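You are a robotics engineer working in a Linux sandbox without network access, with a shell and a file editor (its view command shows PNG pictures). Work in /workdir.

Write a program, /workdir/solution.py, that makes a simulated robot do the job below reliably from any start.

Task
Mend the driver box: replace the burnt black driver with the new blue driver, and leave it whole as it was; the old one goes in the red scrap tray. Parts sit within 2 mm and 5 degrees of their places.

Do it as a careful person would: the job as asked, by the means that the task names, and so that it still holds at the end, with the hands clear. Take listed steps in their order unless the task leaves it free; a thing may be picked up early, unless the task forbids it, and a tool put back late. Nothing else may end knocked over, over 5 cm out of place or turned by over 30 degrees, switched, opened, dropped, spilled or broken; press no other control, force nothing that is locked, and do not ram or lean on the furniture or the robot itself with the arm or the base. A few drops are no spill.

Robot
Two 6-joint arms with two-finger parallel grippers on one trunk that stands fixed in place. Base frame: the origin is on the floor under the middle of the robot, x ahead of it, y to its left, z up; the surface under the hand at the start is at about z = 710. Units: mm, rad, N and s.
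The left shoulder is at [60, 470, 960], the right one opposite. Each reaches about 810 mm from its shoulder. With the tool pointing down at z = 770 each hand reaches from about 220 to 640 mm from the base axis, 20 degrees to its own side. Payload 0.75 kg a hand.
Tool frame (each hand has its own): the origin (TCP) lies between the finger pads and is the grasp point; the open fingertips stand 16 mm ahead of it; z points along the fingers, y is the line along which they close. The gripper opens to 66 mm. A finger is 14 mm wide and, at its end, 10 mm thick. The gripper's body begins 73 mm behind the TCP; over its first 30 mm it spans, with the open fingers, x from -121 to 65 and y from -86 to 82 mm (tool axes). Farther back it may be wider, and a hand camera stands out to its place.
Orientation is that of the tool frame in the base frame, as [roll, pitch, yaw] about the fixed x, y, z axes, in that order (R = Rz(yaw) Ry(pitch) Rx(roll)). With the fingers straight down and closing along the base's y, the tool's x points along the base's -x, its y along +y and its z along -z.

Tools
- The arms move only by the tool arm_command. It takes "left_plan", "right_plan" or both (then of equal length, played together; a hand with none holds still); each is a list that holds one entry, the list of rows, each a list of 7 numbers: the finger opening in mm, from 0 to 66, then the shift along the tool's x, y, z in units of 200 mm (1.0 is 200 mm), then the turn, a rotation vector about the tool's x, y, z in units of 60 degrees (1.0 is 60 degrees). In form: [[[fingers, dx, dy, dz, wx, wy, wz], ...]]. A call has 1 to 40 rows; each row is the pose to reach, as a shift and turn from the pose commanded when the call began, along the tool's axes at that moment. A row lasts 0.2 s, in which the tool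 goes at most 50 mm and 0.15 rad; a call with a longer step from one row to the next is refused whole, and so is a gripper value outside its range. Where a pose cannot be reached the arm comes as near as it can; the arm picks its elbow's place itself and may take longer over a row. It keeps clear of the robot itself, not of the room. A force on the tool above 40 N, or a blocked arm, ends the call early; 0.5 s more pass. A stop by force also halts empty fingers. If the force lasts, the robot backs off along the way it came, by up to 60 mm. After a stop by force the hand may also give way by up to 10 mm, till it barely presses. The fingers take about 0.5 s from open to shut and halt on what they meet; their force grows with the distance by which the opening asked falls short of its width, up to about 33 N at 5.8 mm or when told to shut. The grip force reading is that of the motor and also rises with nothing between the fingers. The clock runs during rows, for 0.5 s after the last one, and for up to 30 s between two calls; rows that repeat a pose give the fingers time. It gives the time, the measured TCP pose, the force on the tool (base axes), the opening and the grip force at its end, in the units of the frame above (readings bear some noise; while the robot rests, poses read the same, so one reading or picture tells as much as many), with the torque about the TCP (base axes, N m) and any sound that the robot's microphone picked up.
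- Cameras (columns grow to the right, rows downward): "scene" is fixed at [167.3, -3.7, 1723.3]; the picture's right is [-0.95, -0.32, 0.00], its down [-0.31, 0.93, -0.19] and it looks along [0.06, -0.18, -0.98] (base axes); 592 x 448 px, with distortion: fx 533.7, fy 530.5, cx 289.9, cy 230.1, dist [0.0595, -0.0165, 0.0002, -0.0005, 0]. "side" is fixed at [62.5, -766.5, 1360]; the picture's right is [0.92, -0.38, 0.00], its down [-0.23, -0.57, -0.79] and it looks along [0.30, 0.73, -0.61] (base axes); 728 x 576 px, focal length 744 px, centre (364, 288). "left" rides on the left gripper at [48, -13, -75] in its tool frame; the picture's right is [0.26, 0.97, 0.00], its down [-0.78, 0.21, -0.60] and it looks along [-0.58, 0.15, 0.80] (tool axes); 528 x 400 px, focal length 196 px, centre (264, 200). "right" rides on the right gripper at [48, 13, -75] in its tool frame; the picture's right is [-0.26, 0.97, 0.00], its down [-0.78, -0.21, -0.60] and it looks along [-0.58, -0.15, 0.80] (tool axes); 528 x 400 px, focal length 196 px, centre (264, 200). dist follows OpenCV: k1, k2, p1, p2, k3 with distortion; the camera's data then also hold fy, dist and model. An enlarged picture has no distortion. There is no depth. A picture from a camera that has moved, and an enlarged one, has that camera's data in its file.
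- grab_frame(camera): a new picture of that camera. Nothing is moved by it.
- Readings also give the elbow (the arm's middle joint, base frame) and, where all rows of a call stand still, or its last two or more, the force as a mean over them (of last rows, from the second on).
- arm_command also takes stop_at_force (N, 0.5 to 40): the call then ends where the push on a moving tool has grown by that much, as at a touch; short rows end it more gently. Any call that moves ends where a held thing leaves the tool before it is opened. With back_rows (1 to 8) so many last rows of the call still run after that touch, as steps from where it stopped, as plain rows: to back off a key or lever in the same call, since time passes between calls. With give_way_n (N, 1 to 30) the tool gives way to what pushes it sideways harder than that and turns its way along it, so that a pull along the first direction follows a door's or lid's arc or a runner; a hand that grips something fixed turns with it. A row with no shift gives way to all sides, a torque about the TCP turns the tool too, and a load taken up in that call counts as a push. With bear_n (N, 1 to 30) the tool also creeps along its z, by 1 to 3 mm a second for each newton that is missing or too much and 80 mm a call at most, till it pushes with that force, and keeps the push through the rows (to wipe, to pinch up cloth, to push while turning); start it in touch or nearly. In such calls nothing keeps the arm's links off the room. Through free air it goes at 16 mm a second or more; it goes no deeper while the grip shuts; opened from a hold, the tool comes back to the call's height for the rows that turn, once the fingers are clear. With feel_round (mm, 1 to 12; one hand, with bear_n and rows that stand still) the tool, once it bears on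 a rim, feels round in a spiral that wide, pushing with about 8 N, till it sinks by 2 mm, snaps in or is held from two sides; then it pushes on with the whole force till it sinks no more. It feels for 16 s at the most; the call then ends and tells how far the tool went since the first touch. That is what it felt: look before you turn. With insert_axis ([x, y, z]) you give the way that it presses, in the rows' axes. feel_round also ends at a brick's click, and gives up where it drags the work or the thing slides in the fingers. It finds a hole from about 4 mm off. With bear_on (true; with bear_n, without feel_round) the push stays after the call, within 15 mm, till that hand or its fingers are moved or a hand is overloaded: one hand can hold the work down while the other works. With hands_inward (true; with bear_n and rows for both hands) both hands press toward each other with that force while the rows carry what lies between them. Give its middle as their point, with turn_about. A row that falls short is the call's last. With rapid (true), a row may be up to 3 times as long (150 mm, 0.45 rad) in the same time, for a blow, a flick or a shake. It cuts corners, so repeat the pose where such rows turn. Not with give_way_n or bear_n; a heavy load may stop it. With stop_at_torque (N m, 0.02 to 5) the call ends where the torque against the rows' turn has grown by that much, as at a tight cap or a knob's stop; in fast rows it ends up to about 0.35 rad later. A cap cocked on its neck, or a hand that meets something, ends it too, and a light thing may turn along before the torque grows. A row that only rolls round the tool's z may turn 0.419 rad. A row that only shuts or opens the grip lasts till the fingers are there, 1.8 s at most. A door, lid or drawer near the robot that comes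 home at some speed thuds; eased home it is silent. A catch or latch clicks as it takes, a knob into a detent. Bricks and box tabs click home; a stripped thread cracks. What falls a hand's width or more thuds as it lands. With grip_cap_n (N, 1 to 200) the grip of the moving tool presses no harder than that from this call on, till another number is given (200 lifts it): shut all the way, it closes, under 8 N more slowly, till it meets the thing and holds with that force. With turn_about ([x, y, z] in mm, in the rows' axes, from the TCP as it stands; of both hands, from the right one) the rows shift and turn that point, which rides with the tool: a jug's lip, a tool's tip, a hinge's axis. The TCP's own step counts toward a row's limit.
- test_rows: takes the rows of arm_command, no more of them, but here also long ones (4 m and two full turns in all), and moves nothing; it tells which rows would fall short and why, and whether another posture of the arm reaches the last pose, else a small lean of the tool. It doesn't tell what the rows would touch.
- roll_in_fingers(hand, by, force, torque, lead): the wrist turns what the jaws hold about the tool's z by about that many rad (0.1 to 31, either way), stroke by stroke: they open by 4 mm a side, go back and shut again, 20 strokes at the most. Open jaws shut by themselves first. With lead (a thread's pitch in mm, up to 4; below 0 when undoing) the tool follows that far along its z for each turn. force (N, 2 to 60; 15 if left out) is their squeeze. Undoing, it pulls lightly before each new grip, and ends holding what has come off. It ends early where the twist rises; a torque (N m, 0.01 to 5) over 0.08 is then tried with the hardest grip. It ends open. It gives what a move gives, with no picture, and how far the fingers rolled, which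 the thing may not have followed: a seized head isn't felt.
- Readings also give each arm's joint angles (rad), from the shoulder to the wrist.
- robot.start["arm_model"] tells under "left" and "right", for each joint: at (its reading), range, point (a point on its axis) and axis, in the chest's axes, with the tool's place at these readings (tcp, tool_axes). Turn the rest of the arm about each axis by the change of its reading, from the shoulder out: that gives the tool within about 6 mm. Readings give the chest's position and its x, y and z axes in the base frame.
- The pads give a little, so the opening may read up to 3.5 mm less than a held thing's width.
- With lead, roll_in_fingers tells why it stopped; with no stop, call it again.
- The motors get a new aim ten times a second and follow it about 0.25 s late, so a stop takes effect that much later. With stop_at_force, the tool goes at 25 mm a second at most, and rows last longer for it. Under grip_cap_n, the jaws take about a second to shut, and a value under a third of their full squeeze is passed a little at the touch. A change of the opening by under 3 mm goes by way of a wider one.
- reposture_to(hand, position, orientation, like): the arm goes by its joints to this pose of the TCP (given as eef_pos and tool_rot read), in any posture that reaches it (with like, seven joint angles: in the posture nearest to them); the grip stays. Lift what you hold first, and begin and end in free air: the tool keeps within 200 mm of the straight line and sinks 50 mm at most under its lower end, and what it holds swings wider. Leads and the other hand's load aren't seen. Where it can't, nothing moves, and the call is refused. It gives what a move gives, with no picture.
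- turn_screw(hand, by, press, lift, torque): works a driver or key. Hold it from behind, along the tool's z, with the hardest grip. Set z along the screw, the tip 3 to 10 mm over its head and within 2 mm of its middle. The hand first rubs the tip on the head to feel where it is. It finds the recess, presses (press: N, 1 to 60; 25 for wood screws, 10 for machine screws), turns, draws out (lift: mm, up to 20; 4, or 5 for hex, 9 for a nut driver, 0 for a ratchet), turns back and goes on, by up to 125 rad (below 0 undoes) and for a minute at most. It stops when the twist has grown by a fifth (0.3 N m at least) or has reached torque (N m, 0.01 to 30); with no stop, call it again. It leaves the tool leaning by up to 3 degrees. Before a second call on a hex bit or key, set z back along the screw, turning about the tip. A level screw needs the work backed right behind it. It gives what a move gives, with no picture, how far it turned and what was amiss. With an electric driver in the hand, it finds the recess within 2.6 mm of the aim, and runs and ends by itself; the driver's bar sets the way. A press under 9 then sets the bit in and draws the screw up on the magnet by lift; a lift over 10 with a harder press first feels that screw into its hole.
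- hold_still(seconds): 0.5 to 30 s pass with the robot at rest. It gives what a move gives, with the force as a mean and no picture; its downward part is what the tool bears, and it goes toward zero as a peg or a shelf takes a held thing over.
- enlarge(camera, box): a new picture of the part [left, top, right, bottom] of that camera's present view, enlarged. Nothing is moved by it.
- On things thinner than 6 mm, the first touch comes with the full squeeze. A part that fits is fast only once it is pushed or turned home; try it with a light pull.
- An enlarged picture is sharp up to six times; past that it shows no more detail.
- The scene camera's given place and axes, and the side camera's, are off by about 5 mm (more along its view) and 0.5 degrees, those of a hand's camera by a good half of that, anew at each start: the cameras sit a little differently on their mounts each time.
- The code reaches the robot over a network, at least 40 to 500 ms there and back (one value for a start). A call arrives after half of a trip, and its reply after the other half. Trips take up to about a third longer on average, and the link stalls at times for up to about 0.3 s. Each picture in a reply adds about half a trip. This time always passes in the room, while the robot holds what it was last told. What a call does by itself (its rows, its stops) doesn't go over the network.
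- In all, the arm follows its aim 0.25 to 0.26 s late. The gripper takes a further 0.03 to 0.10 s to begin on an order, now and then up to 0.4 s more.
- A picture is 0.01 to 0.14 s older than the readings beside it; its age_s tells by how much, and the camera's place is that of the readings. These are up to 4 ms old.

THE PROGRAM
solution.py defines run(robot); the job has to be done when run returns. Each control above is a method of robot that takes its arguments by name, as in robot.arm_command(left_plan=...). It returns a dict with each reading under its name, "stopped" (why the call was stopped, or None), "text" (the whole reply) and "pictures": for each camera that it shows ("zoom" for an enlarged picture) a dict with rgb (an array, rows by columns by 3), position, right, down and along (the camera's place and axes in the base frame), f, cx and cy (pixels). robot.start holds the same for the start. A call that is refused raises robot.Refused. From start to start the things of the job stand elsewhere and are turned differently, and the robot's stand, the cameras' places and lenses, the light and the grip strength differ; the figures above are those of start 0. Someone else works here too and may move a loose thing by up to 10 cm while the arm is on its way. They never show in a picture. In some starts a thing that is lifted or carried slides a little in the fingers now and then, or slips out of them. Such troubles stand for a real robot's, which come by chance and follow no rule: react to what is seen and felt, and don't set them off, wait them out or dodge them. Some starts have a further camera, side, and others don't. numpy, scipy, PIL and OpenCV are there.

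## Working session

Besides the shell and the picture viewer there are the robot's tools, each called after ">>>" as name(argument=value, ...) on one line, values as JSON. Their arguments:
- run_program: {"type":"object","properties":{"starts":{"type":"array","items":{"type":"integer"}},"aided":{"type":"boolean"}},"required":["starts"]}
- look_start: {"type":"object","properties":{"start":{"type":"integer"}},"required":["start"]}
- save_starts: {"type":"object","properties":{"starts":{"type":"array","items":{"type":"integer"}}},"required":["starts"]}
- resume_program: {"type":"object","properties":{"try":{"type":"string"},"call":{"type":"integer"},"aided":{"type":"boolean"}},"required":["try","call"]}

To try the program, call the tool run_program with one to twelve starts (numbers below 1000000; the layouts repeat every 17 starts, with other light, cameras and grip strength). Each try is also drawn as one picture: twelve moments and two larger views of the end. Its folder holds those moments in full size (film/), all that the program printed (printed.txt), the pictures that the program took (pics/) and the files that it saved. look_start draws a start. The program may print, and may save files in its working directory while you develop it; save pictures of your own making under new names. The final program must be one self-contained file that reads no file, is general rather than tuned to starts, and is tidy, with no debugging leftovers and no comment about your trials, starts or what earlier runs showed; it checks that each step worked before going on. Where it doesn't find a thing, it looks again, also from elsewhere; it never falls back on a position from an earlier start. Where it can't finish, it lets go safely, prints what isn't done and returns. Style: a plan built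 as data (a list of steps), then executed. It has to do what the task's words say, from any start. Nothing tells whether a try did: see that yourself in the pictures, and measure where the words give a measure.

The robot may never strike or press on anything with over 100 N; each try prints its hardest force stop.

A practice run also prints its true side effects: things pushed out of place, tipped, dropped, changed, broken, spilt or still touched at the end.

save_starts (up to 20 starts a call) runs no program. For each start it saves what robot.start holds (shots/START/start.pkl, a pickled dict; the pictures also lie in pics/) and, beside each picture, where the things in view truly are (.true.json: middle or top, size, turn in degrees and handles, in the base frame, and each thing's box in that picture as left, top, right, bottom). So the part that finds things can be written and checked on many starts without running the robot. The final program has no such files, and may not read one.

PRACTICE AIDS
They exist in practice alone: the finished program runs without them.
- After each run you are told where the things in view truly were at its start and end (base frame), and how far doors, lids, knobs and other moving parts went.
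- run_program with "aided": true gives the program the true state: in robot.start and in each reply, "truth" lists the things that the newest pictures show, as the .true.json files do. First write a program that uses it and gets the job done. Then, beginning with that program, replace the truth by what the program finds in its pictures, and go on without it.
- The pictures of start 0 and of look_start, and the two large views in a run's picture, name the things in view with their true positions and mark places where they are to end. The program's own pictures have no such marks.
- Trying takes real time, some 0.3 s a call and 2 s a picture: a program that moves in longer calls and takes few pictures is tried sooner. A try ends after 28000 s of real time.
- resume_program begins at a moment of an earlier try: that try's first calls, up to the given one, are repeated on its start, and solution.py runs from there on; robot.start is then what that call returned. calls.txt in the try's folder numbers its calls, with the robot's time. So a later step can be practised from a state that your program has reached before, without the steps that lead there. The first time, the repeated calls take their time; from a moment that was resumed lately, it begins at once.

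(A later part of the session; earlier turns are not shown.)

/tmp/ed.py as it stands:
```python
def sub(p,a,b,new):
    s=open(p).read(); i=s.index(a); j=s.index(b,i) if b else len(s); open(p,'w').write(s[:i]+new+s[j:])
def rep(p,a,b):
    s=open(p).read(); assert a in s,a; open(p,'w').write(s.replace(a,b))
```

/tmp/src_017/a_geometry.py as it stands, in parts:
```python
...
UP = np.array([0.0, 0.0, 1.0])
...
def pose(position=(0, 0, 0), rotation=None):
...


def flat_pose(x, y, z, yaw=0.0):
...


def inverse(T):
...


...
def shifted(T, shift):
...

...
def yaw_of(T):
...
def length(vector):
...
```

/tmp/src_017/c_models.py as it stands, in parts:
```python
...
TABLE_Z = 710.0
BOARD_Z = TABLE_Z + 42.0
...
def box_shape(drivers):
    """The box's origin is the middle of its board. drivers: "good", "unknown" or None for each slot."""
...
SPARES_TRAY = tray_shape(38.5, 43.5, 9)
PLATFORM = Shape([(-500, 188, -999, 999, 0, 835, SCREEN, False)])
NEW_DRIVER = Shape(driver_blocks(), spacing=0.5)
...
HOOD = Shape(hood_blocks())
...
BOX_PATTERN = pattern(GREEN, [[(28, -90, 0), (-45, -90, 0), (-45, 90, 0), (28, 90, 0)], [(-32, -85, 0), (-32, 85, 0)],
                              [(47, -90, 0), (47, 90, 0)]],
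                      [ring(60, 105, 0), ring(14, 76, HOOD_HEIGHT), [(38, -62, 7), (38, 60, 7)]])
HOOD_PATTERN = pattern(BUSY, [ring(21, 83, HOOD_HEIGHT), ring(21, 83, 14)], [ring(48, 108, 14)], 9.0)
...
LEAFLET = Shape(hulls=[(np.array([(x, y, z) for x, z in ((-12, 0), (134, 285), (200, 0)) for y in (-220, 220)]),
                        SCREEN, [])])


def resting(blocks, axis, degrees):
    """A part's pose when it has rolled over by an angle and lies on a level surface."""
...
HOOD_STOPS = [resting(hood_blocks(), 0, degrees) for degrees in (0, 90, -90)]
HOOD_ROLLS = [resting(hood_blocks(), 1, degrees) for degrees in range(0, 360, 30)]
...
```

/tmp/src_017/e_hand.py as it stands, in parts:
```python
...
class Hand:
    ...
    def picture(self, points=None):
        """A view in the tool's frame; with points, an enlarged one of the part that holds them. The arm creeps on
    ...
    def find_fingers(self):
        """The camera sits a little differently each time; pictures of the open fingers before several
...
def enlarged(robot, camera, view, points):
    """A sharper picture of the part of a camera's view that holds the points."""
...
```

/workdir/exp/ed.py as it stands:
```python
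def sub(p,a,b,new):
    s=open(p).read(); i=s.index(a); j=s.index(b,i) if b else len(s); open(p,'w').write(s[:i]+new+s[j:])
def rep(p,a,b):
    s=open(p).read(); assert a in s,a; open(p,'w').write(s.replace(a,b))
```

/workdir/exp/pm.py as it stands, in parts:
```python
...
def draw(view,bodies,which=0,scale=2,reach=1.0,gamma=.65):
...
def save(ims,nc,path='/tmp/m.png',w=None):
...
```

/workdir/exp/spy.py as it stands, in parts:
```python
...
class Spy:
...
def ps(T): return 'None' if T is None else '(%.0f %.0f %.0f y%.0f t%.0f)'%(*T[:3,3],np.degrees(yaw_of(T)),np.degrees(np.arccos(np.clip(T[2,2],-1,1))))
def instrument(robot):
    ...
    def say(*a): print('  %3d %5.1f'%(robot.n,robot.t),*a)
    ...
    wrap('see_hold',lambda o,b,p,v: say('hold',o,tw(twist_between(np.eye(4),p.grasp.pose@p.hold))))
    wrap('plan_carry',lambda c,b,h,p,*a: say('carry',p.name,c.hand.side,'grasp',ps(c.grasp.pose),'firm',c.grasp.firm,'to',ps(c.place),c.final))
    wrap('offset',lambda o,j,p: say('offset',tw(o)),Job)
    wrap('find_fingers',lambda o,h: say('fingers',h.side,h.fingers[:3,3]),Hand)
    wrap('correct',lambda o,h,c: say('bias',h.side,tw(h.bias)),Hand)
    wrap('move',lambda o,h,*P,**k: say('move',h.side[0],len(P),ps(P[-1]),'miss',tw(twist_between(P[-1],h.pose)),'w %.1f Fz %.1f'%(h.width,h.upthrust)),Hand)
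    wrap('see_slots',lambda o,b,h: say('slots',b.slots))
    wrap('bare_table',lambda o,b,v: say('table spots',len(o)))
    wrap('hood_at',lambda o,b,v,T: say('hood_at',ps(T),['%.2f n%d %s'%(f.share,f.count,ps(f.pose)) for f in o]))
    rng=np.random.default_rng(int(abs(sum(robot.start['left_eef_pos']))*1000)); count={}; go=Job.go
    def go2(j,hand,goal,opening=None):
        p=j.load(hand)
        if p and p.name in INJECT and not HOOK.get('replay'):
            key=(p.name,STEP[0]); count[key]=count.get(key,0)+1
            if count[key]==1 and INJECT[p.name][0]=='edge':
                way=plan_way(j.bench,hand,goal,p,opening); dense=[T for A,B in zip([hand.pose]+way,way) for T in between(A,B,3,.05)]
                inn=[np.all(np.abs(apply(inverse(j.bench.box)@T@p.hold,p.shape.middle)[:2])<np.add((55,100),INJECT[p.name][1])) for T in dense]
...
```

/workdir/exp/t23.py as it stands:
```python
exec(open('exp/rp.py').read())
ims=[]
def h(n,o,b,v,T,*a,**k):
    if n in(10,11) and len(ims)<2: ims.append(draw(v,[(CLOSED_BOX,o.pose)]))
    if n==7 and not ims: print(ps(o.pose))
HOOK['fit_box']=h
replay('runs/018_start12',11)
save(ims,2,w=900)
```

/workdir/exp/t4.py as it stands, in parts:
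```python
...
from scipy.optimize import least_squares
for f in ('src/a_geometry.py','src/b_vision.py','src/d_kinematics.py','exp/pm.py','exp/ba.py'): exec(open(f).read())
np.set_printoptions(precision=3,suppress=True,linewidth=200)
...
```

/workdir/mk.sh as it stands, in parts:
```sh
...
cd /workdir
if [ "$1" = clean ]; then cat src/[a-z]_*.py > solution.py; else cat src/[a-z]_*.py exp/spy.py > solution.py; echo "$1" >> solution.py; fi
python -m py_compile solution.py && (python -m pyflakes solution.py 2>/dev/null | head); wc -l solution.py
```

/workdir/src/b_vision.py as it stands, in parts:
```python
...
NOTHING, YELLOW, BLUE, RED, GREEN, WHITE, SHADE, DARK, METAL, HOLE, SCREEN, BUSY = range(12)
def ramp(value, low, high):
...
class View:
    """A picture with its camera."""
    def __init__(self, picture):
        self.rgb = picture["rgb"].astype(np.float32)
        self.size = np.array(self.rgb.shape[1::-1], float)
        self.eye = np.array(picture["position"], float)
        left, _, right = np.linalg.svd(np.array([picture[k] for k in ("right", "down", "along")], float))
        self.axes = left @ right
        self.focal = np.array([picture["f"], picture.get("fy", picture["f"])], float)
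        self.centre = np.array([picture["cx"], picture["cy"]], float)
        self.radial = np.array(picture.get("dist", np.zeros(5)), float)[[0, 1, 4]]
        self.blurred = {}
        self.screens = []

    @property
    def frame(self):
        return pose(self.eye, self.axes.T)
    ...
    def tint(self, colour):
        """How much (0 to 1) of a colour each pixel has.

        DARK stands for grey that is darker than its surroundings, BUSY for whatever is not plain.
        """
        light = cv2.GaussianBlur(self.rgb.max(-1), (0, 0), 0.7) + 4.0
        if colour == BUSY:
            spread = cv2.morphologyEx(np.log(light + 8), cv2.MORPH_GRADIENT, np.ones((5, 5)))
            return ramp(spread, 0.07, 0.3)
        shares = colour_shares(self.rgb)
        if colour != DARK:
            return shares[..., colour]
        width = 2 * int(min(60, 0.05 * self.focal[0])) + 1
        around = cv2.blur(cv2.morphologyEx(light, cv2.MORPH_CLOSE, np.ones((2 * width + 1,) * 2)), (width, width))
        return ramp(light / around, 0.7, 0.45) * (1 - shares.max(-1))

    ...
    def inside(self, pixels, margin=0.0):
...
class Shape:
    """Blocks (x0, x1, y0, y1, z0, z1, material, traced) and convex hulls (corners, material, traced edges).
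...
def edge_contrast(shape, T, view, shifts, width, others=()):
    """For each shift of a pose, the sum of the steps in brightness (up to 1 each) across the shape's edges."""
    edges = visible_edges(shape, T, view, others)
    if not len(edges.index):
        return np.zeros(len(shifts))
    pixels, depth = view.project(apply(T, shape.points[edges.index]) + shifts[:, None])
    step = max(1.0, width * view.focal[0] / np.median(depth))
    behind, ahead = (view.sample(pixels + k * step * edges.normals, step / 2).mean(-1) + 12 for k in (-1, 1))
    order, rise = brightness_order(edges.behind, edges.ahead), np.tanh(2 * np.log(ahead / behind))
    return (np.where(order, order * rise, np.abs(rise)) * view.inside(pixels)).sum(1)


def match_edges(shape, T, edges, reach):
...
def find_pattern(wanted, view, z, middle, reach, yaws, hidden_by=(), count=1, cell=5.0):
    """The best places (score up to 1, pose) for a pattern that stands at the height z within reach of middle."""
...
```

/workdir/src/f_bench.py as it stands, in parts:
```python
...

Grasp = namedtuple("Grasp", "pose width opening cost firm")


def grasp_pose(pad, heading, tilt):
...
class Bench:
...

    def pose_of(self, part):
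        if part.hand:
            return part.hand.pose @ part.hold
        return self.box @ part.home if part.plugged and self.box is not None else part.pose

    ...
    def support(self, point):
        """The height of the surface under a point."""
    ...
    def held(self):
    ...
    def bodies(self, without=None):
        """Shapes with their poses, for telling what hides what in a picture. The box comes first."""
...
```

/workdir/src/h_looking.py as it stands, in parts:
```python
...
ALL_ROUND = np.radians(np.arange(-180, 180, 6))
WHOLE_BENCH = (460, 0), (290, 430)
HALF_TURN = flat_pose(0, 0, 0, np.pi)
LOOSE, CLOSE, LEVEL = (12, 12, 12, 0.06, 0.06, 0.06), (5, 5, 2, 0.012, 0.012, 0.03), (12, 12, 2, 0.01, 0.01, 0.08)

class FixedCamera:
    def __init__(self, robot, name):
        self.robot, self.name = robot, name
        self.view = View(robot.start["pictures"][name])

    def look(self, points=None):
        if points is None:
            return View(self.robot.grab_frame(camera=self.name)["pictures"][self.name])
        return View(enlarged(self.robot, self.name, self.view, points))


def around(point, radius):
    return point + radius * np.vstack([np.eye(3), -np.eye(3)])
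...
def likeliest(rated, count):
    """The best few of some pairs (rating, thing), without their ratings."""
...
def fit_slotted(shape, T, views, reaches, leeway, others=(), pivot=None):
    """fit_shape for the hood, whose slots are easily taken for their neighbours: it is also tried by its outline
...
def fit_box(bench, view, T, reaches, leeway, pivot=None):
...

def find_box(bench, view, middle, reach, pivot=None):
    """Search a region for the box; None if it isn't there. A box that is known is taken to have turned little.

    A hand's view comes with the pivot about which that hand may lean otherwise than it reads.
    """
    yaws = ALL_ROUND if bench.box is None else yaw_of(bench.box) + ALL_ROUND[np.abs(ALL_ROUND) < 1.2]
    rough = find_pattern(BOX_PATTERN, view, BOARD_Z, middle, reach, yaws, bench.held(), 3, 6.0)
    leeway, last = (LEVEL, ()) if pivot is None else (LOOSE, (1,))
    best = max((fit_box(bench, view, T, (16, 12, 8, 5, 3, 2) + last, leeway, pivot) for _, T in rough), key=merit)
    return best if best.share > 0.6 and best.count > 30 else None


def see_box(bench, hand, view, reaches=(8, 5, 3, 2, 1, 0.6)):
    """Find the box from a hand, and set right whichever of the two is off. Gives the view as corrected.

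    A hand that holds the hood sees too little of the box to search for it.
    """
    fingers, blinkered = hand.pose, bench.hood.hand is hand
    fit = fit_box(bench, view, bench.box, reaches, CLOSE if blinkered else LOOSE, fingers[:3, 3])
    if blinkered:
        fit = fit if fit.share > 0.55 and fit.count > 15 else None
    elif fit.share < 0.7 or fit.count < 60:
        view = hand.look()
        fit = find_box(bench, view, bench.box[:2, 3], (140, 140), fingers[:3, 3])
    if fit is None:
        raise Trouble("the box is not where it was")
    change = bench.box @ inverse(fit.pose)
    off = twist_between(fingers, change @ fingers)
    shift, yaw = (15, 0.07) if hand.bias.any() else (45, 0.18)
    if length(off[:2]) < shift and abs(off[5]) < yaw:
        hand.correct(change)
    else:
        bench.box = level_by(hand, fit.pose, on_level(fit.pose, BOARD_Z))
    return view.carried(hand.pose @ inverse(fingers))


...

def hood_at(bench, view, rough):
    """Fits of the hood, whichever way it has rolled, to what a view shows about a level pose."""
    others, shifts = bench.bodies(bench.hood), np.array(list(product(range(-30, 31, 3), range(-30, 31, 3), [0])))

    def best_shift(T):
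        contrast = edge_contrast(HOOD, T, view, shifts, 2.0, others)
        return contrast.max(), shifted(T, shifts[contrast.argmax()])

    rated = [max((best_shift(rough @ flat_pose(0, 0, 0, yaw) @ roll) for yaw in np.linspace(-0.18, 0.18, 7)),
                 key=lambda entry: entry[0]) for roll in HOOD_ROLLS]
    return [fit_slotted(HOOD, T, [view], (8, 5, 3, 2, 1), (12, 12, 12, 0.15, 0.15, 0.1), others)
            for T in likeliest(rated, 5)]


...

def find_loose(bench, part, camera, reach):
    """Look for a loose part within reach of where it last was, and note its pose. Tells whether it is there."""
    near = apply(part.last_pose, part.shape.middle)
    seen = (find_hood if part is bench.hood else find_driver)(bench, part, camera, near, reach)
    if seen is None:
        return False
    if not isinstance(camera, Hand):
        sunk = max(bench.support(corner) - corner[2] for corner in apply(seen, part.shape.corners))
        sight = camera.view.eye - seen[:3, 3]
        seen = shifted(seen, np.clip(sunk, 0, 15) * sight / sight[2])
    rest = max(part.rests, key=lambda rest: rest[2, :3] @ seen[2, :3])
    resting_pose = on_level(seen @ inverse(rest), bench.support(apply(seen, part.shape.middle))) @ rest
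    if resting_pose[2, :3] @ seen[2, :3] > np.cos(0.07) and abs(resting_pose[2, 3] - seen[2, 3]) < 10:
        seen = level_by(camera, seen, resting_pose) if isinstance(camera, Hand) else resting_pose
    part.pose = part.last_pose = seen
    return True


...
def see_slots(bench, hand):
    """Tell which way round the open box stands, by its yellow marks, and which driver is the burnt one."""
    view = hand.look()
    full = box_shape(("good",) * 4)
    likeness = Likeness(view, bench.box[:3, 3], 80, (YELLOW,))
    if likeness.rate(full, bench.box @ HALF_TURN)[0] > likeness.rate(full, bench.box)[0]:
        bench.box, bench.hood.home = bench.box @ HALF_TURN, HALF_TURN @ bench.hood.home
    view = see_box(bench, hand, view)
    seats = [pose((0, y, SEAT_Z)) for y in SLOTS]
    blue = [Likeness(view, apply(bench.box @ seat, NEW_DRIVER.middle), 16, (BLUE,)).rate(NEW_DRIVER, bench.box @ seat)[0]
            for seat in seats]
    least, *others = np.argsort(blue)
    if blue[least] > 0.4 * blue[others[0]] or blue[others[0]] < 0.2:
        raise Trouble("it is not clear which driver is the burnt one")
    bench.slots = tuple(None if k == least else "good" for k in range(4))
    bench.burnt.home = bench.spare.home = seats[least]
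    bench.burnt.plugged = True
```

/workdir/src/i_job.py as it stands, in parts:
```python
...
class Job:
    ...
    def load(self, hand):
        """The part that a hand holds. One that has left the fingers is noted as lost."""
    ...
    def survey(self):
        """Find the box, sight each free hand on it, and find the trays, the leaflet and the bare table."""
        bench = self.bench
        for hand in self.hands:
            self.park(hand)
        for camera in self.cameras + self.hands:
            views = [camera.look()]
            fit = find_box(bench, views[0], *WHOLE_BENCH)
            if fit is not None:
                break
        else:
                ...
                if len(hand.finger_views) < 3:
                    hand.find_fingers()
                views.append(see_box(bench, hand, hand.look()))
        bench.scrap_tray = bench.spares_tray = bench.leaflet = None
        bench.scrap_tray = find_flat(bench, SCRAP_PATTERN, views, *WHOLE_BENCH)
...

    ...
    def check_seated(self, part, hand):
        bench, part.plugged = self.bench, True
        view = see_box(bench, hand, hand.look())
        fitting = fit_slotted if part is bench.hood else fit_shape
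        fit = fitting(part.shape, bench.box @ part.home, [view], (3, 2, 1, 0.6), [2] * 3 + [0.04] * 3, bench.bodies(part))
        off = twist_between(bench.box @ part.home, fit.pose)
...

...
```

View /tmp/m.png

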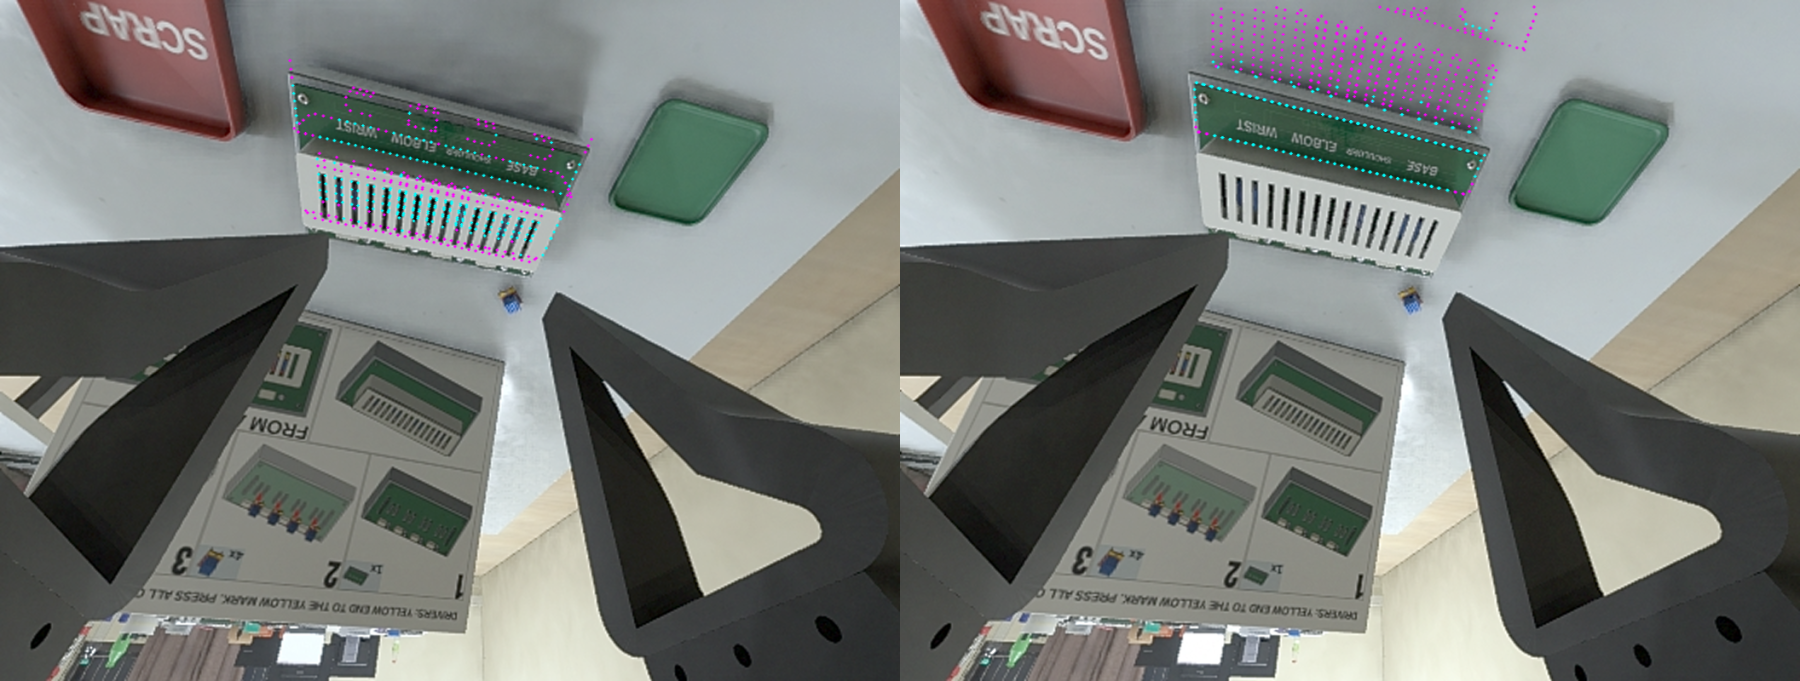

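```bash
cd /workdir && python - <<'E'
exec(open('exp/ed.py').read())
sub('src/h_looking.py','def find_box(','def see_box(','''def find_box(bench, view, middle, reach, pivot=None):
    """Search a region for the box; None if it isn't there. Once its inside has been seen, it is taken to have
    turned little. A hand's view comes with the pivot about which that hand may lean otherwise than it reads."""
    either_way = "unknown" in bench.slots
    yaws = ALL_ROUND if either_way else yaw_of(bench.box) + ALL_ROUND[np.abs(ALL_ROUND) < 1.2]
    roughs = [T for _, T in find_pattern(BOX_PATTERN, view, BOARD_Z, middle, reach, yaws, bench.held(), 3, 6.0)]
    roughs += [] if bench.box is None else [bench.box]
    roughs += [T @ HALF_TURN for T in roughs if either_way]
    leeway, last = (LEVEL, ()) if pivot is None else (LOOSE, (1,))
    best = max((fit_box(bench, view, T, (16, 12, 8, 5, 3, 2) + last, leeway, pivot) for T in roughs), key=merit)
    if best.share < 0.6 or best.count < 30:
        return None
    if bench.box is not None and best.pose[:3, 0] @ bench.box[:3, 0] < 0:
        bench.turn_box_round()
    return best


''')
rep('src/h_looking.py','''    view = hand.look()
    full = box_shape(("good",) * 4)
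''','''    view = see_box(bench, hand, hand.look())
    full = box_shape(("good",) * 4)
''')
rep('src/h_looking.py','''        bench.box, bench.hood.home = bench.box @ HALF_TURN, HALF_TURN @ bench.hood.home
    view = see_box(bench, hand, view)
''','''        bench.turn_box_round()
        view = see_box(bench, hand, view)
''')
rep('src/h_looking.py','HALF_TURN = flat_pose(0, 0, 0, np.pi)\n','')
rep('src/f_bench.py','Grasp = namedtuple("Grasp", "pose width opening cost firm")\n','Grasp = namedtuple("Grasp", "pose width opening cost firm")\nHALF_TURN = flat_pose(0, 0, 0, np.pi)\n')
rep('src/f_bench.py','''    def pose_of(self, part):''','''    def turn_box_round(self):
        """Take in that the box stands the other way round than was thought."""
        self.box, self.hood.home = self.box @ HALF_TURN, HALF_TURN @ self.hood.home

    def pose_of(self, part):''')
E
python exp/t23.py | grep "box fit\|trouble\|div\|end"; ./show.sh 018_start3 33 41 "move\|BOX"; ./show.sh 018_start3 61 76 "BOX"
```

```text
    7  12.5 box fit 0.94 352 [-1.3 3.6 2.0 | 0.1 0.4 -0.0]
    7  12.5 box fit 0.17 71 [-0.6 1.2 -0.0 | 0.0 -0.0 0.0]
    7  12.5 box fit 0.13 32 [-1.4 0.1 0.3 | 0.0 -0.0 1.2]
    7  12.5 box fit 0.94 397 [-1.6 3.5 2.0 | 0.0 0.9 -0.0]
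    7  12.5 box fit 0.17 60 [-0.5 -7.7 0.1 | 0.1 -0.1 -0.0]
    7  12.5 box fit 0.13 37 [6.5 1.4 0.0 | -0.0 0.0 -6.0]
   10  21.2 box fit 0.62 255 [-3.5 -5.6 2.8 | 0.2 1.3 2.8]
   11  21.2 box fit 0.99 382 [-2.4 -4.9 3.0 | 0.4 -1.2 -3.2]
   11  21.2 box fit 0.36 242 [1.5 -2.7 -4.1 | 1.2 -13.5 2.9]
   11  21.2 box fit 0.30 103 [4.8 -2.4 4.0 | 1.3 -1.2 -3.5]
   11  21.2 box fit 0.99 387 [9.6 -4.9 3.0 | 0.3 -1.2 2.8]
   11  21.2 box fit 0.86 409 [-2.5 -4.9 3.1 | 0.4 -1.2 -3.2]
   11  21.2 box fit 0.37 245 [1.6 -2.8 -4.4 | 1.2 -13.6 2.9]
   11  21.2 box fit 0.28 118 [4.9 -2.3 3.7 | 1.4 -1.1 -3.5]
   11  21.2 box fit 0.86 408 [9.5 -4.9 3.1 | 0.3 -1.2 2.8]
end
   36  83.0 pattern HOOD_PATTERN [('0.51..]
   37  83.0 hood_at (397 -394 710 y-102 t0) ['0.17 n92 (405 -382 733 y68 t121)..]
   38  83.0 hood_at (262 46 710 y-180 t0) ['0.34 n137 (252 29 740 y16 t100)..]
   39  83.0 hood_at (372 6 710 y-6 t0) ['0.44 n133 (341 32 754 y179 t112)..]
   40  83.0 hood_at (352 -9 752 y0 t0) ['0.52 n231 (332 23 780 y-173 t115)..]
   41  83.0 hood_at (307 47 752 y-0 t0) ['0.29 n207 (306 25 798 y-178 t166)..]
   41  83.0 loose hood scene True (377 9 763 y171 t133) [([404.0, -10.0, 734.0], -5.0, 90)]
   61 256.8 hood fit 0.94 115 [0.4 2.7 -2.9 | -1.0 1.0 0.1]
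   61 256.8 hold True [2.9 2.7 0.1 | -0.1 0.9 -1.1]
   61 256.8 carry hood left grasp (-30 2 17 y61 t89) firm False to (342 303 795 y180 t90) False
   62 266.4 move l 13 (372 320 842 y179 t119) miss [2.3 -1.3 1.3 | -0.1 -0.1 0.1] w 34.4 Fz 2.0
   63 266.4 hood fit 0.00 0 [0.0 0.0 0.0 | 0.0 0.0 0.0]
   63 266.4 hood fit 0.12 2 [0.6 0.0 -0.2 | -0.0 -0.7 -0.0]
   63 266.4 hood fit 0.00 0 [0.0 0.0 0.0 | 0.0 0.0 0.0]
   63 266.4 hood fit 0.00 0 [0.0 0.0 0.0 | 0.0 0.0 0.0]
   63 266.4 hood fit 0.00 0 [0.0 0.0 0.0 | 0.0 -0.0 0.0]
   63 266.4 hood fit 0.00 0 [0.0 0.0 0.0 | 0.0 0.0 0.0]
   63 266.4 hood fit 0.00 0 [0.0 0.0 0.0 | 0.0 0.0 0.0]
   63 266.4 hold False [2.9 2.7 0.1 | -0.1 0.9 -1.1]
   64 271.7 move l 1 (372 320 809 y179 t119) miss [-0.4 -1.0 0.4 | -0.2 -0.0 0.0] w 34.4 Fz 1.8
   65 273.7 move l 1 (372 320 793 y179 t119) miss [0.9 -0.9 8.0 | -0.2 -0.2 0.0] w 34.4 Fz 16.7
   66 274.7 move l 1 (372 319 801 y179 t119) miss [-0.1 -0.2 0.0 | 0.1 -0.0 0.1] w 34.4 Fz -0.4
   68 278.5 move l 1 (372 319 846 y179 t119) miss [-0.9 -0.8 -3.0 | 0.0 0.1 0.0] w 53.1 Fz -3.1
   69 278.5 hood fit 0.54 13 [-1.7 -0.0 0.3 | -0.4 0.3 -0.1]
   69 278.5 pattern HOOD_PATTERN [('0.25..]
   69 278.5 hood_at (303 254 710 y-102 t0) ['0.13 n4 (333 253 750 y79 t149)..]
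   69 278.5 hood_at (223 264 710 y-90 t0) ['0.15 n22 (233 263 711 y-88 t6)..]
   69 278.5 hood_at (308 394 710 y-120 t0) ['0.13 n17 (284 418 713 y-113 t1)..]
   69 278.5 hood_at (343 319 710 y47 t0) ['0.09 n22 (314 348 707 y45 t2)..]
   69 278.5 loose hood left False (343 302 799 y-180 t90) [([339.0, 318.0, 795.0], 181.0, 90)]
trouble: the hood is not where it was
   70 301.0 move l 27 (300 340 1020 y130 t155) miss [-2.2 1.9 1.7 | -0.1 -1.1 -0.1] w 53.1 Fz 2.2
   71 301.0 pattern HOOD_PATTERN [('0.50..]
   72 301.0 hood_at (353 574 710 y-174 t0) ['0.08 n81 (354 583 742 y7 t145)..]
   73 301.0 hood_at (533 -66 710 y-174 t0) ['0.35 n31 (530 -57 735 y-70 t91)..]
   74 301.0 hood_at (368 369 710 y-36 t0) ['0.28 n127 (391 368 753 y135 t123)..]
   75 301.0 hood_at (343 319 710 y47 t0) ['0.07 n56 (339 306 742 y-131 t119)..]
   76 301.0 hood_at (307 40 752 y0 t0) ['0.26 n235 (297 22 821 y178 t147)..]
   76 301.0 loose hood scene True (530 -58 757 y-173 t145) [([339.0, 318.0, 795.0], 181.0, 90)]
```

```bash
cd /workdir && cat > exp/t24.py <<'E'
exec(open('exp/rp.py').read())
L=pickle.load(open('runs/018_start3/log.pkl','rb'))
ims=[]
for i in (39,51,54,63,69,75):
    p=list(L[i][2]['pictures'].values())[0]; ims.append((255*(p['rgb']/255.)**.75).astype(np.uint8))
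save(ims,3,w=600)
E
python exp/t24.py; grep -h "hood_at" runs/018_start3/printed.txt | sed -n 3,4p
```

```text
   39  83.0 hood_at (372 6 710 y-6 t0) ['0.44 n133 (341 32 754 y179 t112)', '0.60 n271 (381 11 753 y171 t133)', '0.16 n104 (374 3 730 y174 t153)', '0.61 n66 (356 37 734 y83 t90)', '0.35 n83 (389 -0 731 y-165 t126)']
   40  83.0 hood_at (352 -9 752 y0 t0) ['0.52 n231 (332 23 780 y-173 t115)', '0.17 n129 (314 15 795 y179 t156)', '0.45 n241 (360 11 809 y165 t136)', '0.21 n123 (363 -3 764 y175 t173)', '0.40 n132 (379 21 772 y-135 t93)']
```

View /tmp/m.png

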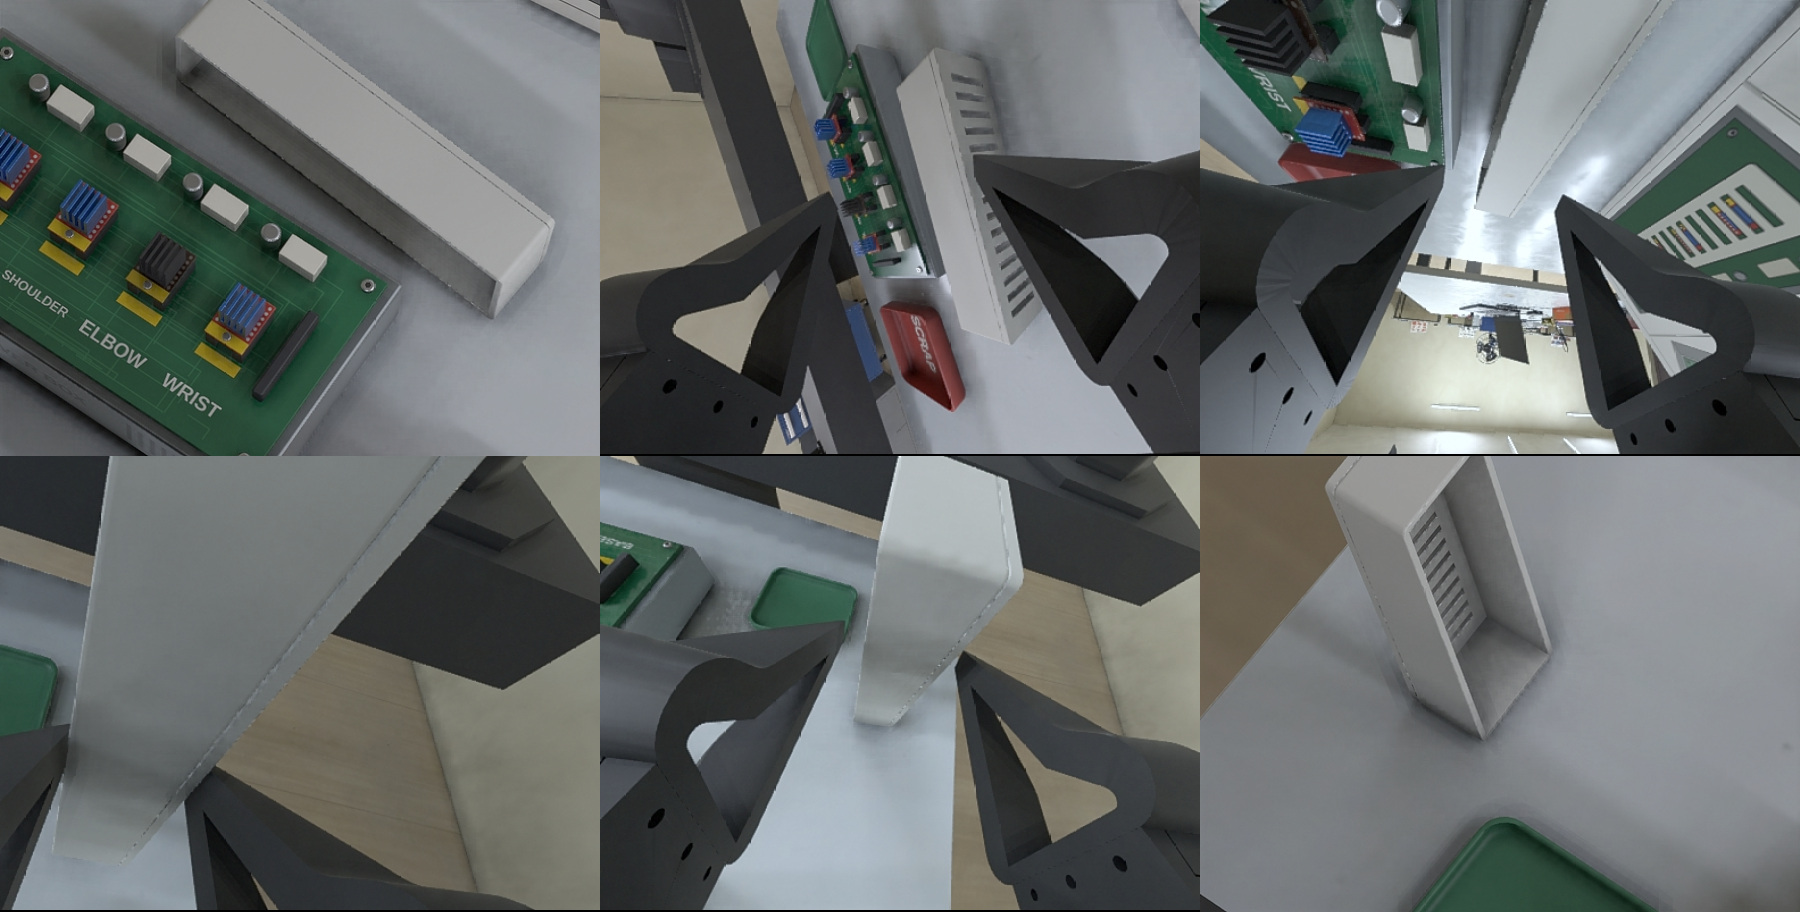

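```bash
cd /workdir && python - <<'E'
exec(open('exp/ed.py').read())
rep('src/c_models.py','PLATFORM = Shape([(-500, 188, -999, 999, 0, 835, SCREEN, False)])','PLATFORM = Shape([(-500, 188, -999, 999, TABLE_Z, 835, NOTHING, False)])')
rep('src/c_models.py','''                        SCREEN, [])])


def resting''','''                        NOTHING, [])])


def resting''')
rep('src/b_vision.py','''        self.screens = []

''','''        self.screens = []
        self.earlier = None

''')
rep('src/b_vision.py','''        DARK stands for grey that is darker than its surroundings, BUSY for whatever is not plain.
''','''        DARK stands for grey that is darker than its surroundings, BUSY for whatever is neither plain nor the
        same as in an earlier picture.
''')
rep('src/b_vision.py','''            return ramp(spread, 0.07, 0.3)
''','''            if self.earlier is not None:
                change = cv2.GaussianBlur(np.log((self.rgb + 12) / (self.earlier + 12)), (0, 0), 1.0)
                spread = np.minimum(spread, 2 * cv2.dilate(np.abs(change).max(-1), np.ones((5, 5))) - 0.04)
            return ramp(spread, 0.07, 0.3)
''')
rep('src/b_vision.py','''    """For each shift of a pose, the sum of the steps in brightness (up to 1 each) across the shape's edges."""''',
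 '''    """For each shift of a pose, how far the steps in brightness across the shape's edges stand out from chance."""''')
rep('src/b_vision.py','''view.inside(pixels)).sum(1)

''','''view.inside(pixels)).sum(1) / np.sqrt(len(order))

''')
rep('src/h_looking.py','''        self.view = View(robot.start["pictures"][name])

    def look(self, points=None):
        if points is None:
            return View(self.robot.grab_frame(camera=self.name)["pictures"][self.name])
        return View(enlarged(self.robot, self.name, self.view, points))
''','''        self.view = View(robot.start["pictures"][name])

    def look(self, points=None):
        if points is not None:
            return View(enlarged(self.robot, self.name, self.view, points))
        view = View(self.robot.grab_frame(camera=self.name)["pictures"][self.name])
        view.earlier = self.view.rgb
        return view
''')
sub('src/h_looking.py','def hood_at(','def find_loose(','''def hood_at(bench, view, rough, rolls):
    """Fits of the hood, in whichever of some ways it has rolled, to what a view shows about a level pose."""
    others, shifts = bench.bodies(bench.hood), np.array(list(product(range(-36, 37, 3), range(-36, 37, 3), [0])))

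    def best_shift(T):
        contrast = edge_contrast(HOOD, T, view, shifts, 2.0, others)
        return contrast.max(), shifted(T, shifts[contrast.argmax()])

    rated = [max((best_shift(rough @ flat_pose(0, 0, 0, yaw) @ roll) for yaw in np.linspace(-0.18, 0.18, 7)),
                 key=lambda entry: entry[0]) for roll in rolls]
    return [fit_slotted(HOOD, T, [view], (8, 5, 3, 2, 1), (12, 12, 12, 0.15, 0.15, 0.1), others)
            for T in likeliest(rated, 5)]


def find_hood(bench, hood, camera, near, reach):
    """The pose of the loose hood; of its two likenesses the one nearer to the last."""
    view, others, last = camera.look(), bench.bodies(hood), hood.last_pose
    fits = [fit_slotted(HOOD, hood.pose, [view], (12, 8, 5, 3, 2, 1), LOOSE, others)] if hood.pose is not None else []
    if not fits or fits[0].share < 0.75 or fits[0].count < 60:
        outlines = find_pattern(HOOD_PATTERN, view, TABLE_Z, near[:2], (reach, reach), ALL_ROUND[:30], others, 3)
        below = flat_pose(*near[:2], bench.support(near), np.arctan2(-last[0, 1], last[1, 1]))
        guesses = [(below, HOOD_ROLLS + [inverse(below) @ last])]
        guesses += [(T, HOOD_ROLLS) for score, T in outlines if score > 0.2]
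        guesses += [(bench.box, HOOD_ROLLS)] * (length((near - bench.box[:3, 3])[:2]) < reach)
        for rough, rolls in guesses:
            close = view if isinstance(camera, Hand) else camera.look(around(rough[:3, 3] + 40 * UP, 135))
            fits += hood_at(bench, close, rough, rolls)
            if max(fits, key=merit).share > 0.85 and max(map(merit, fits)) > 150:
                break
    best = max(fits, key=merit)
    if best.share < 0.6 or best.count < 40:
        return None
    return best.pose if np.diag(best.pose.T @ last)[:2] @ (0.3, 1) > 0 else best.pose @ HALF_TURN


''')
rep('src/i_job.py','''                hand.find_fingers()
        self.survey()
''','''                hand.find_fingers()
        self.survey()
''')
rep('exp/spy.py',"lambda o,b,v,T: say('hood_at'","lambda o,b,v,T,r: say('hood_at'")
E
grep -n "SCREEN" src/*.py | cut -c1-140
```

```text
src/b_vision.py:3:NOTHING, YELLOW, BLUE, RED, GREEN, WHITE, SHADE, DARK, METAL, HOLE, SCREEN, BUSY = range(12)
src/b_vision.py:224:    clear &= (material[1] != SCREEN) & (material[2] != SCREEN)
src/b_vision.py:421:        counted = material != SCREEN
src/c_models.py:19:              (-11, -7.4, -1.8, 1.8, 9.9, 11.2, SCREEN, False),
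src/c_models.py:25:            blocks.append((-9.3, 9.3, y - 0.4, y + 0.4, 0, PIN_LENGTH, SCREEN, False))
src/c_models.py:41:                (34, 43, 8, 17, 0, 11.3, SCREEN, False)]
src/c_models.py:44:            slot.append((-12.5, 12.5, -9.5, 9.5, 8.6, SEAT_Z + DRIVER_HEIGHT, SCREEN, False))
src/c_models.py:86:        hulls += [(np.array(corners[k:k + 8]), SCREEN, []) for k in (0, 4, 8)]
```

```bash
cd /workdir && python - <<'E'
exec(open('exp/ed.py').read())
rep('src/i_job.py','''                hand.find_fingers()
        self.survey()
''','''                hand.find_fingers()
        for camera in self.cameras:
            camera.view = camera.look()
        self.survey()
''')
E
cat > exp/t24.py <<'E'
exec(open('exp/rp.py').read())
L=pickle.load(open('runs/018_start3/log.pkl','rb'))
V=lambda i: View(list(L[i][2]['pictures'].values())[0])
B=Bench(); B.box=flat_pose(307,46,752); B.hood.plugged=False; B.leaflet=flat_pose(505,25,710,.12); B.scrap_tray=flat_pose(260,-155,710); B.spares_tray=flat_pose(255,230,710)
for i in (36,71):
    v=V(i); v.earlier=V(7).rgb
    print([('%.2f'%s,ps(T)) for s,T in find_pattern(HOOD_PATTERN,v,710,(350,0),(450,450),ALL_ROUND[:30],B.bodies(B.hood),3)])
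t=time.time()
print(['%.2f n%d %s'%(f.share,f.count,ps(f.pose)) for f in hood_at(B,V(39),flat_pose(372,6,710,-.1),HOOD_ROLLS)],time.time()-t)
last=flat_pose(343,319,710,np.pi)@HOOD_STOPS[1]; below=flat_pose(343,319,710,.8)
for r in (1,2):
  last=flat_pose(343,319,710,np.pi)@HOOD_STOPS[r]; print(ps(last))
  print(['%.2f n%d %s'%(f.share,f.count,ps(f.pose)) for f in hood_at(B,V(75),below,HOOD_ROLLS+[inverse(below)@last])])
ims=[]
def h(n,o,sh,T,v,*a,**k):
    if n in(54,56,63,69) and sh is HOOD and n not in seen: seen.add(n); print('   >>',n,o.share,o.count); ims.append(draw(v[0],[(HOOD,o.pose)]))
E
python exp/t24.py
```

```text
[('0.52', '(395 -390 710 y-102 t0)'), ('0.48', '(410 0 710 y-180 t0)'), ('0.40', '(375 60 710 y-6 t0)')]
[('0.54', '(355 -415 710 y-180 t0)'), ('0.54', '(365 350 710 y-30 t0)'), ('0.37', '(415 -440 710 y-42 t0)')]
['0.46 n82 (359 39 742 y12 t72)', '0.46 n135 (346 35 742 y-176 t117)', '0.57 n303 (430 -1 715 y-162 t91)', '0.52 n228 (380 11 754 y170 t134)', '0.24 n112 (353 32 719 y-0 t26)'] 10.955881834030151
(343 301 795 y180 t90)
['0.82 n381 (346 314 779 y-178 t90)', '0.08 n57 (300 355 740 y-145 t123)', '0.09 n54 (367 365 735 y-147 t96)', '0.14 n55 (313 368 748 y-140 t147)', '0.08 n43 (339 345 731 y44 t86)']
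(343 337 795 y180 t90)
['0.33 n232 (357 369 743 y-177 t88)', '0.08 n57 (300 355 740 y-145 t123)', '0.09 n54 (367 365 735 y-147 t96)', '0.14 n55 (313 368 748 y-140 t147)', '0.08 n43 (339 345 731 y44 t86)']
```

```bash
cd /workdir && cat > exp/t24.py <<'E'
exec(open('exp/rp.py').read())
L=pickle.load(open('runs/018_start3/log.pkl','rb'))
V=lambda i: View(list(L[i][2]['pictures'].values())[0])
B=Bench(); B.box=flat_pose(307,46,752); B.hood.plugged=False; B.leaflet=flat_pose(505,25,710,.12); B.scrap_tray=flat_pose(260,-155,710); B.spares_tray=flat_pose(255,230,710)
v=V(39); oth=B.bodies(B.hood); ims=[]
shifts=np.array(list(product(range(-48, 49, 3), range(-48, 49, 3), [0])))
for k,roll in enumerate(HOOD_ROLLS):
    r=[]
    for yaw in np.linspace(-.18,.18,7):
        T=flat_pose(372,6,710,-.1+yaw)@roll; c=edge_contrast(HOOD,T,v,shifts,2.0,oth); r.append((c.max(),shifted(T,shifts[c.argmax()])))
    c,T=max(r,key=lambda e:e[0]); print(k,'%.2f'%c,ps(T))
T=flat_pose(407,-4,710,np.radians(-5))@HOOD_ROLLS[3]
f=fit_slotted(HOOD,T,[v],(8,5,3,2,1),LEVEL,oth); print(f.share,f.count,ps(f.pose),edge_contrast(HOOD,f.pose,v,np.zeros((1,3)),2.0,oth))
ims.append(draw(v,[(HOOD,f.pose)]+oth))
v=V(75); f=fit_slotted(HOOD,flat_pose(343,319,710,np.pi)@HOOD_STOPS[1],[v],(8,5,3,2,1),LEVEL,oth); print(f.share,f.count,ps(f.pose))
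ims.append(draw(v,[(HOOD,f.pose)]+oth))
save(ims,2,w=900)
E
python exp/t24.py
```

```text
0 4.77 (330 36 710 y1 t0)
1 5.17 (357 39 722 y-2 t30)
2 6.22 (327 54 731 y1 t60)
3 8.18 (357 39 734 y1 t90)
4 7.76 (342 33 748 y-179 t120)
5 5.88 (321 33 752 y-179 t150)
6 6.16 (339 36 745 y-179 t180)
7 7.59 (372 -10 752 y174 t150)
8 3.62 (375 23 748 y164 t120)
9 7.71 (422 -5 734 y174 t90)
10 5.81 (360 31 731 y-6 t60)
11 6.56 (345 36 722 y1 t30)
0.9049079754601227 295 (389 -0 730 y136 t91) [10.54]
0.7473233404710921 349 (343 309 788 y-178 t90)
```

View /tmp/m.png

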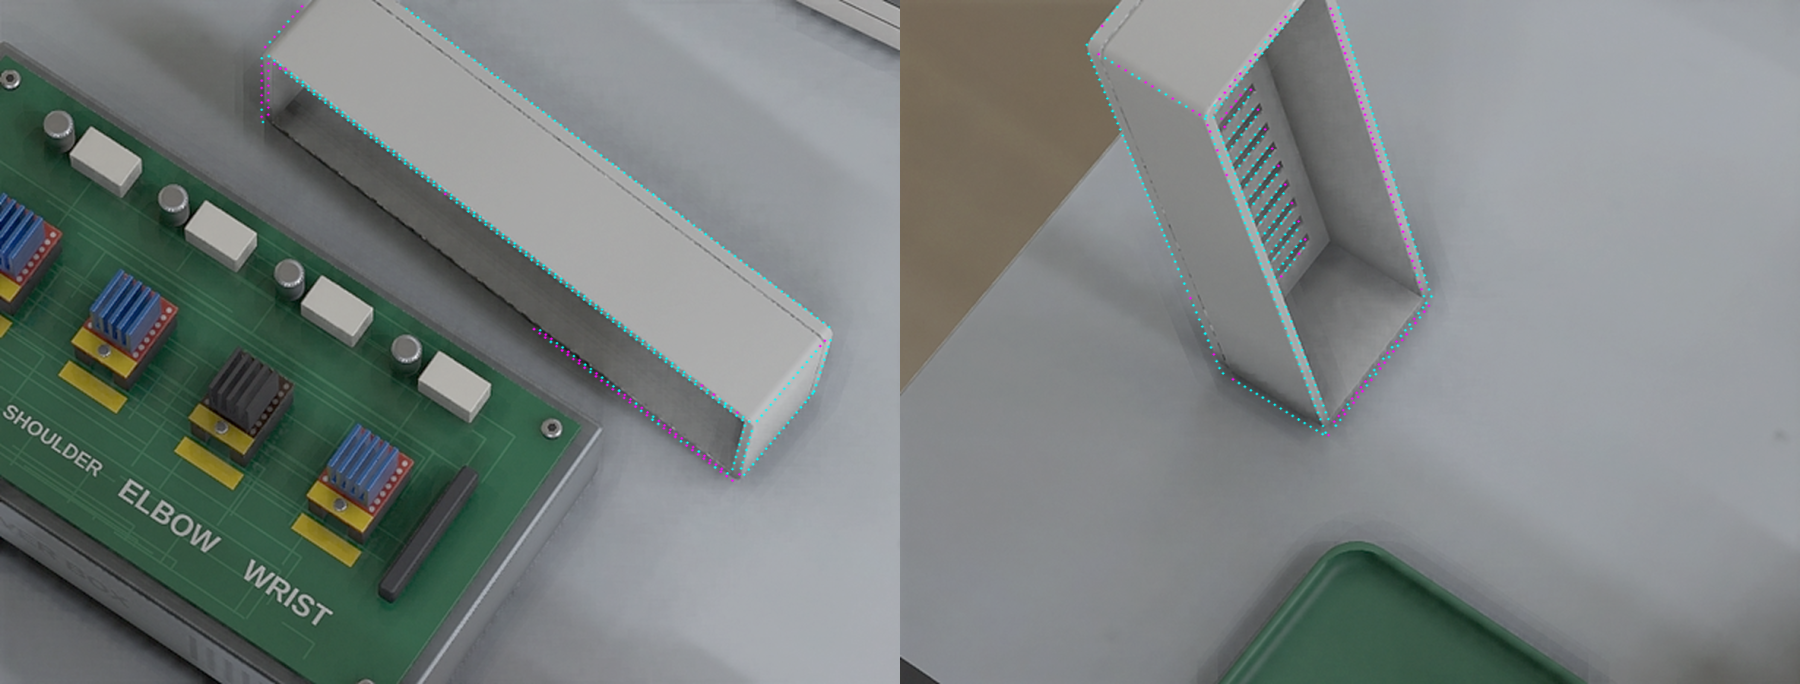

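```bash
cd /workdir && python - <<'E'
exec(open('exp/ed.py').read())
rep('src/h_looking.py','''def hood_at(bench, view, rough, rolls):
    """Fits of the hood, in whichever of some ways it has rolled, to what a view shows about a level pose."""
    others, shifts = bench.bodies(bench.hood), np.array(list(product(range(-36, 37, 3), range(-36, 37, 3), [0])))
''','''def hood_at(bench, view, rough, rolls, reach):
    """Fits of the hood, in whichever of some ways it has rolled, to what a view shows within reach of a level pose."""
    steps = np.arange(-reach, reach + 1, 2)
    others, shifts = bench.bodies(bench.hood), np.array(list(product(steps, steps, [0])))
''')
rep('src/h_looking.py','np.linspace(-0.18, 0.18, 7)','np.linspace(-0.16, 0.16, 9)')
sub('src/h_looking.py','        guesses = [(below, HOOD_ROLLS +','            if max(fits, key=merit).share','''        guesses = [(below, [inverse(below) @ last], 50)] + [(T, HOOD_ROLLS, 18) for score, T in outlines if score > 0.2]
        guesses += [(T, HOOD_ROLLS, 24) for T in (below, bench.box) if length(near[:2] - T[:2, 3]) < reach]
        for rough, rolls, within in guesses:
            close = view if isinstance(camera, Hand) else camera.look(around(rough[:3, 3] + 40 * UP, 135))
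            fits += hood_at(bench, close, rough, rolls, within)
''')
rep('src/h_looking.py','.share > 0.85 and max(map(merit, fits)) > 150','.share > 0.8 and max(map(merit, fits)) > 150')
rep('src/h_looking.py','ALL_ROUND[:30], others, 3)','ALL_ROUND[:30], others, 4)')
rep('exp/spy.py',"lambda o,b,v,T,r: say('hood_at'","lambda o,b,v,T,r,w: say('hood_at'")
E
cat > exp/t24.py <<'E'
exec(open('exp/rp.py').read())
L=pickle.load(open('runs/018_start3/log.pkl','rb'))
V=lambda i: View(list(L[i][2]['pictures'].values())[0])
B=Bench(); B.box=flat_pose(307,46,752); B.hood.plugged=False; B.leaflet=flat_pose(505,25,710,.12); B.scrap_tray=flat_pose(260,-155,710); B.spares_tray=flat_pose(255,230,710)
t=time.time()
print(['%.2f n%d %s'%(f.share,f.count,ps(f.pose)) for f in hood_at(B,V(39),flat_pose(410,0,710,-np.pi),HOOD_ROLLS,18)],time.time()-t)
E
python exp/t24.py; cat exp/t12.py | head -30
```

```text
['0.95 n314 (392 1 724 y-102 t90)', '0.54 n283 (424 -3 732 y11 t92)', '0.89 n88 (431 -1 752 y3 t117)', '0.29 n117 (405 -2 726 y-172 t59)', '0.64 n306 (376 -9 761 y-56 t95)'] 9.593517065048218
exec(open('exp/ld.py').read())
import json
def tru(s):
    T={}
    for f in glob.glob(f'shots/{s}/pics/*.true.json')+glob.glob(f'shots/{s+17}/pics/*.true.json')+glob.glob(f'shots/{s+34}/pics/*.true.json'):
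        for t in json.load(open(f))['things']:
            if 'centre' in t and not(t['name']=='blue driver' and t['centre'][2]>750): T[t['name']]=t
    return T
class R: pass
def world(s):
    t=tru(s); r=R(); r.start=pickle.load(open(f'shots/{s}/start.pkl','rb')); H=[Hand(r,k) for k in ('left','right')]; B=Bench()
    P=lambda n,z:flat_pose(*t[n]['centre'][:2],z,np.radians(t[n]['yaw']+90))
    B.box=P('stepper driver box',752); B.scrap_tray=P('red scrap tray',710); B.spares_tray=P('green spares tray',710)
    B.leaflet=P('leaflet',710)@pose((-96,0,0)) if 'leaflet' in t else (flat_pose(610,-30,710,-.15) if s%17==6 else flat_pose(t['blue driver']['centre'][0]+50,0,710))
    B.spare.pose=P('blue driver',t['blue driver']['foot_top_z'][0])
    if s%17==6: B.spare.pose=flat_pose(548,242,710,np.radians(92))@DRIVER_STOPS[1]
    bx,by=B.box[:2,3]; B.table=np.array([(x,y) for x in np.arange(220,620,35.) for y in np.arange(-455,456,35.) if x>bx-165 and abs(y-by+40)<365])
    return B,H,t
def desc(c): 
    T=c.place@c.grasp.pose; g=c.grasp.pose
    return '%s head %4.0f tilt %3.0f firm %d -> %s yaw %4.0f up %.1f final %d'%(c.hand.side[0],np.degrees(np.arctan2(g[1,1],g[0,1]))-90,np.degrees(np.arcsin(g[2,0])),c.grasp.firm,np.round(c.place[:2,3]),np.degrees(yaw_of(c.place)),c.place[2,2],c.final)
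if __name__=='__main__':
  for s in range(17):
    B,H,t=world(s); t0=time.time(); print('start',s,'leaflet' in t)
    def do(p,goals,costs=0,plug=False):
        for i in range(4):
            try: c=plan_carry(B,H,p,goals,costs,plug)
            except Trouble as e: print('   ',e); return
            print('   ',p.name[:5],desc(c)); p.plugged=False; p.pose=c.place
            if c.final: return
```

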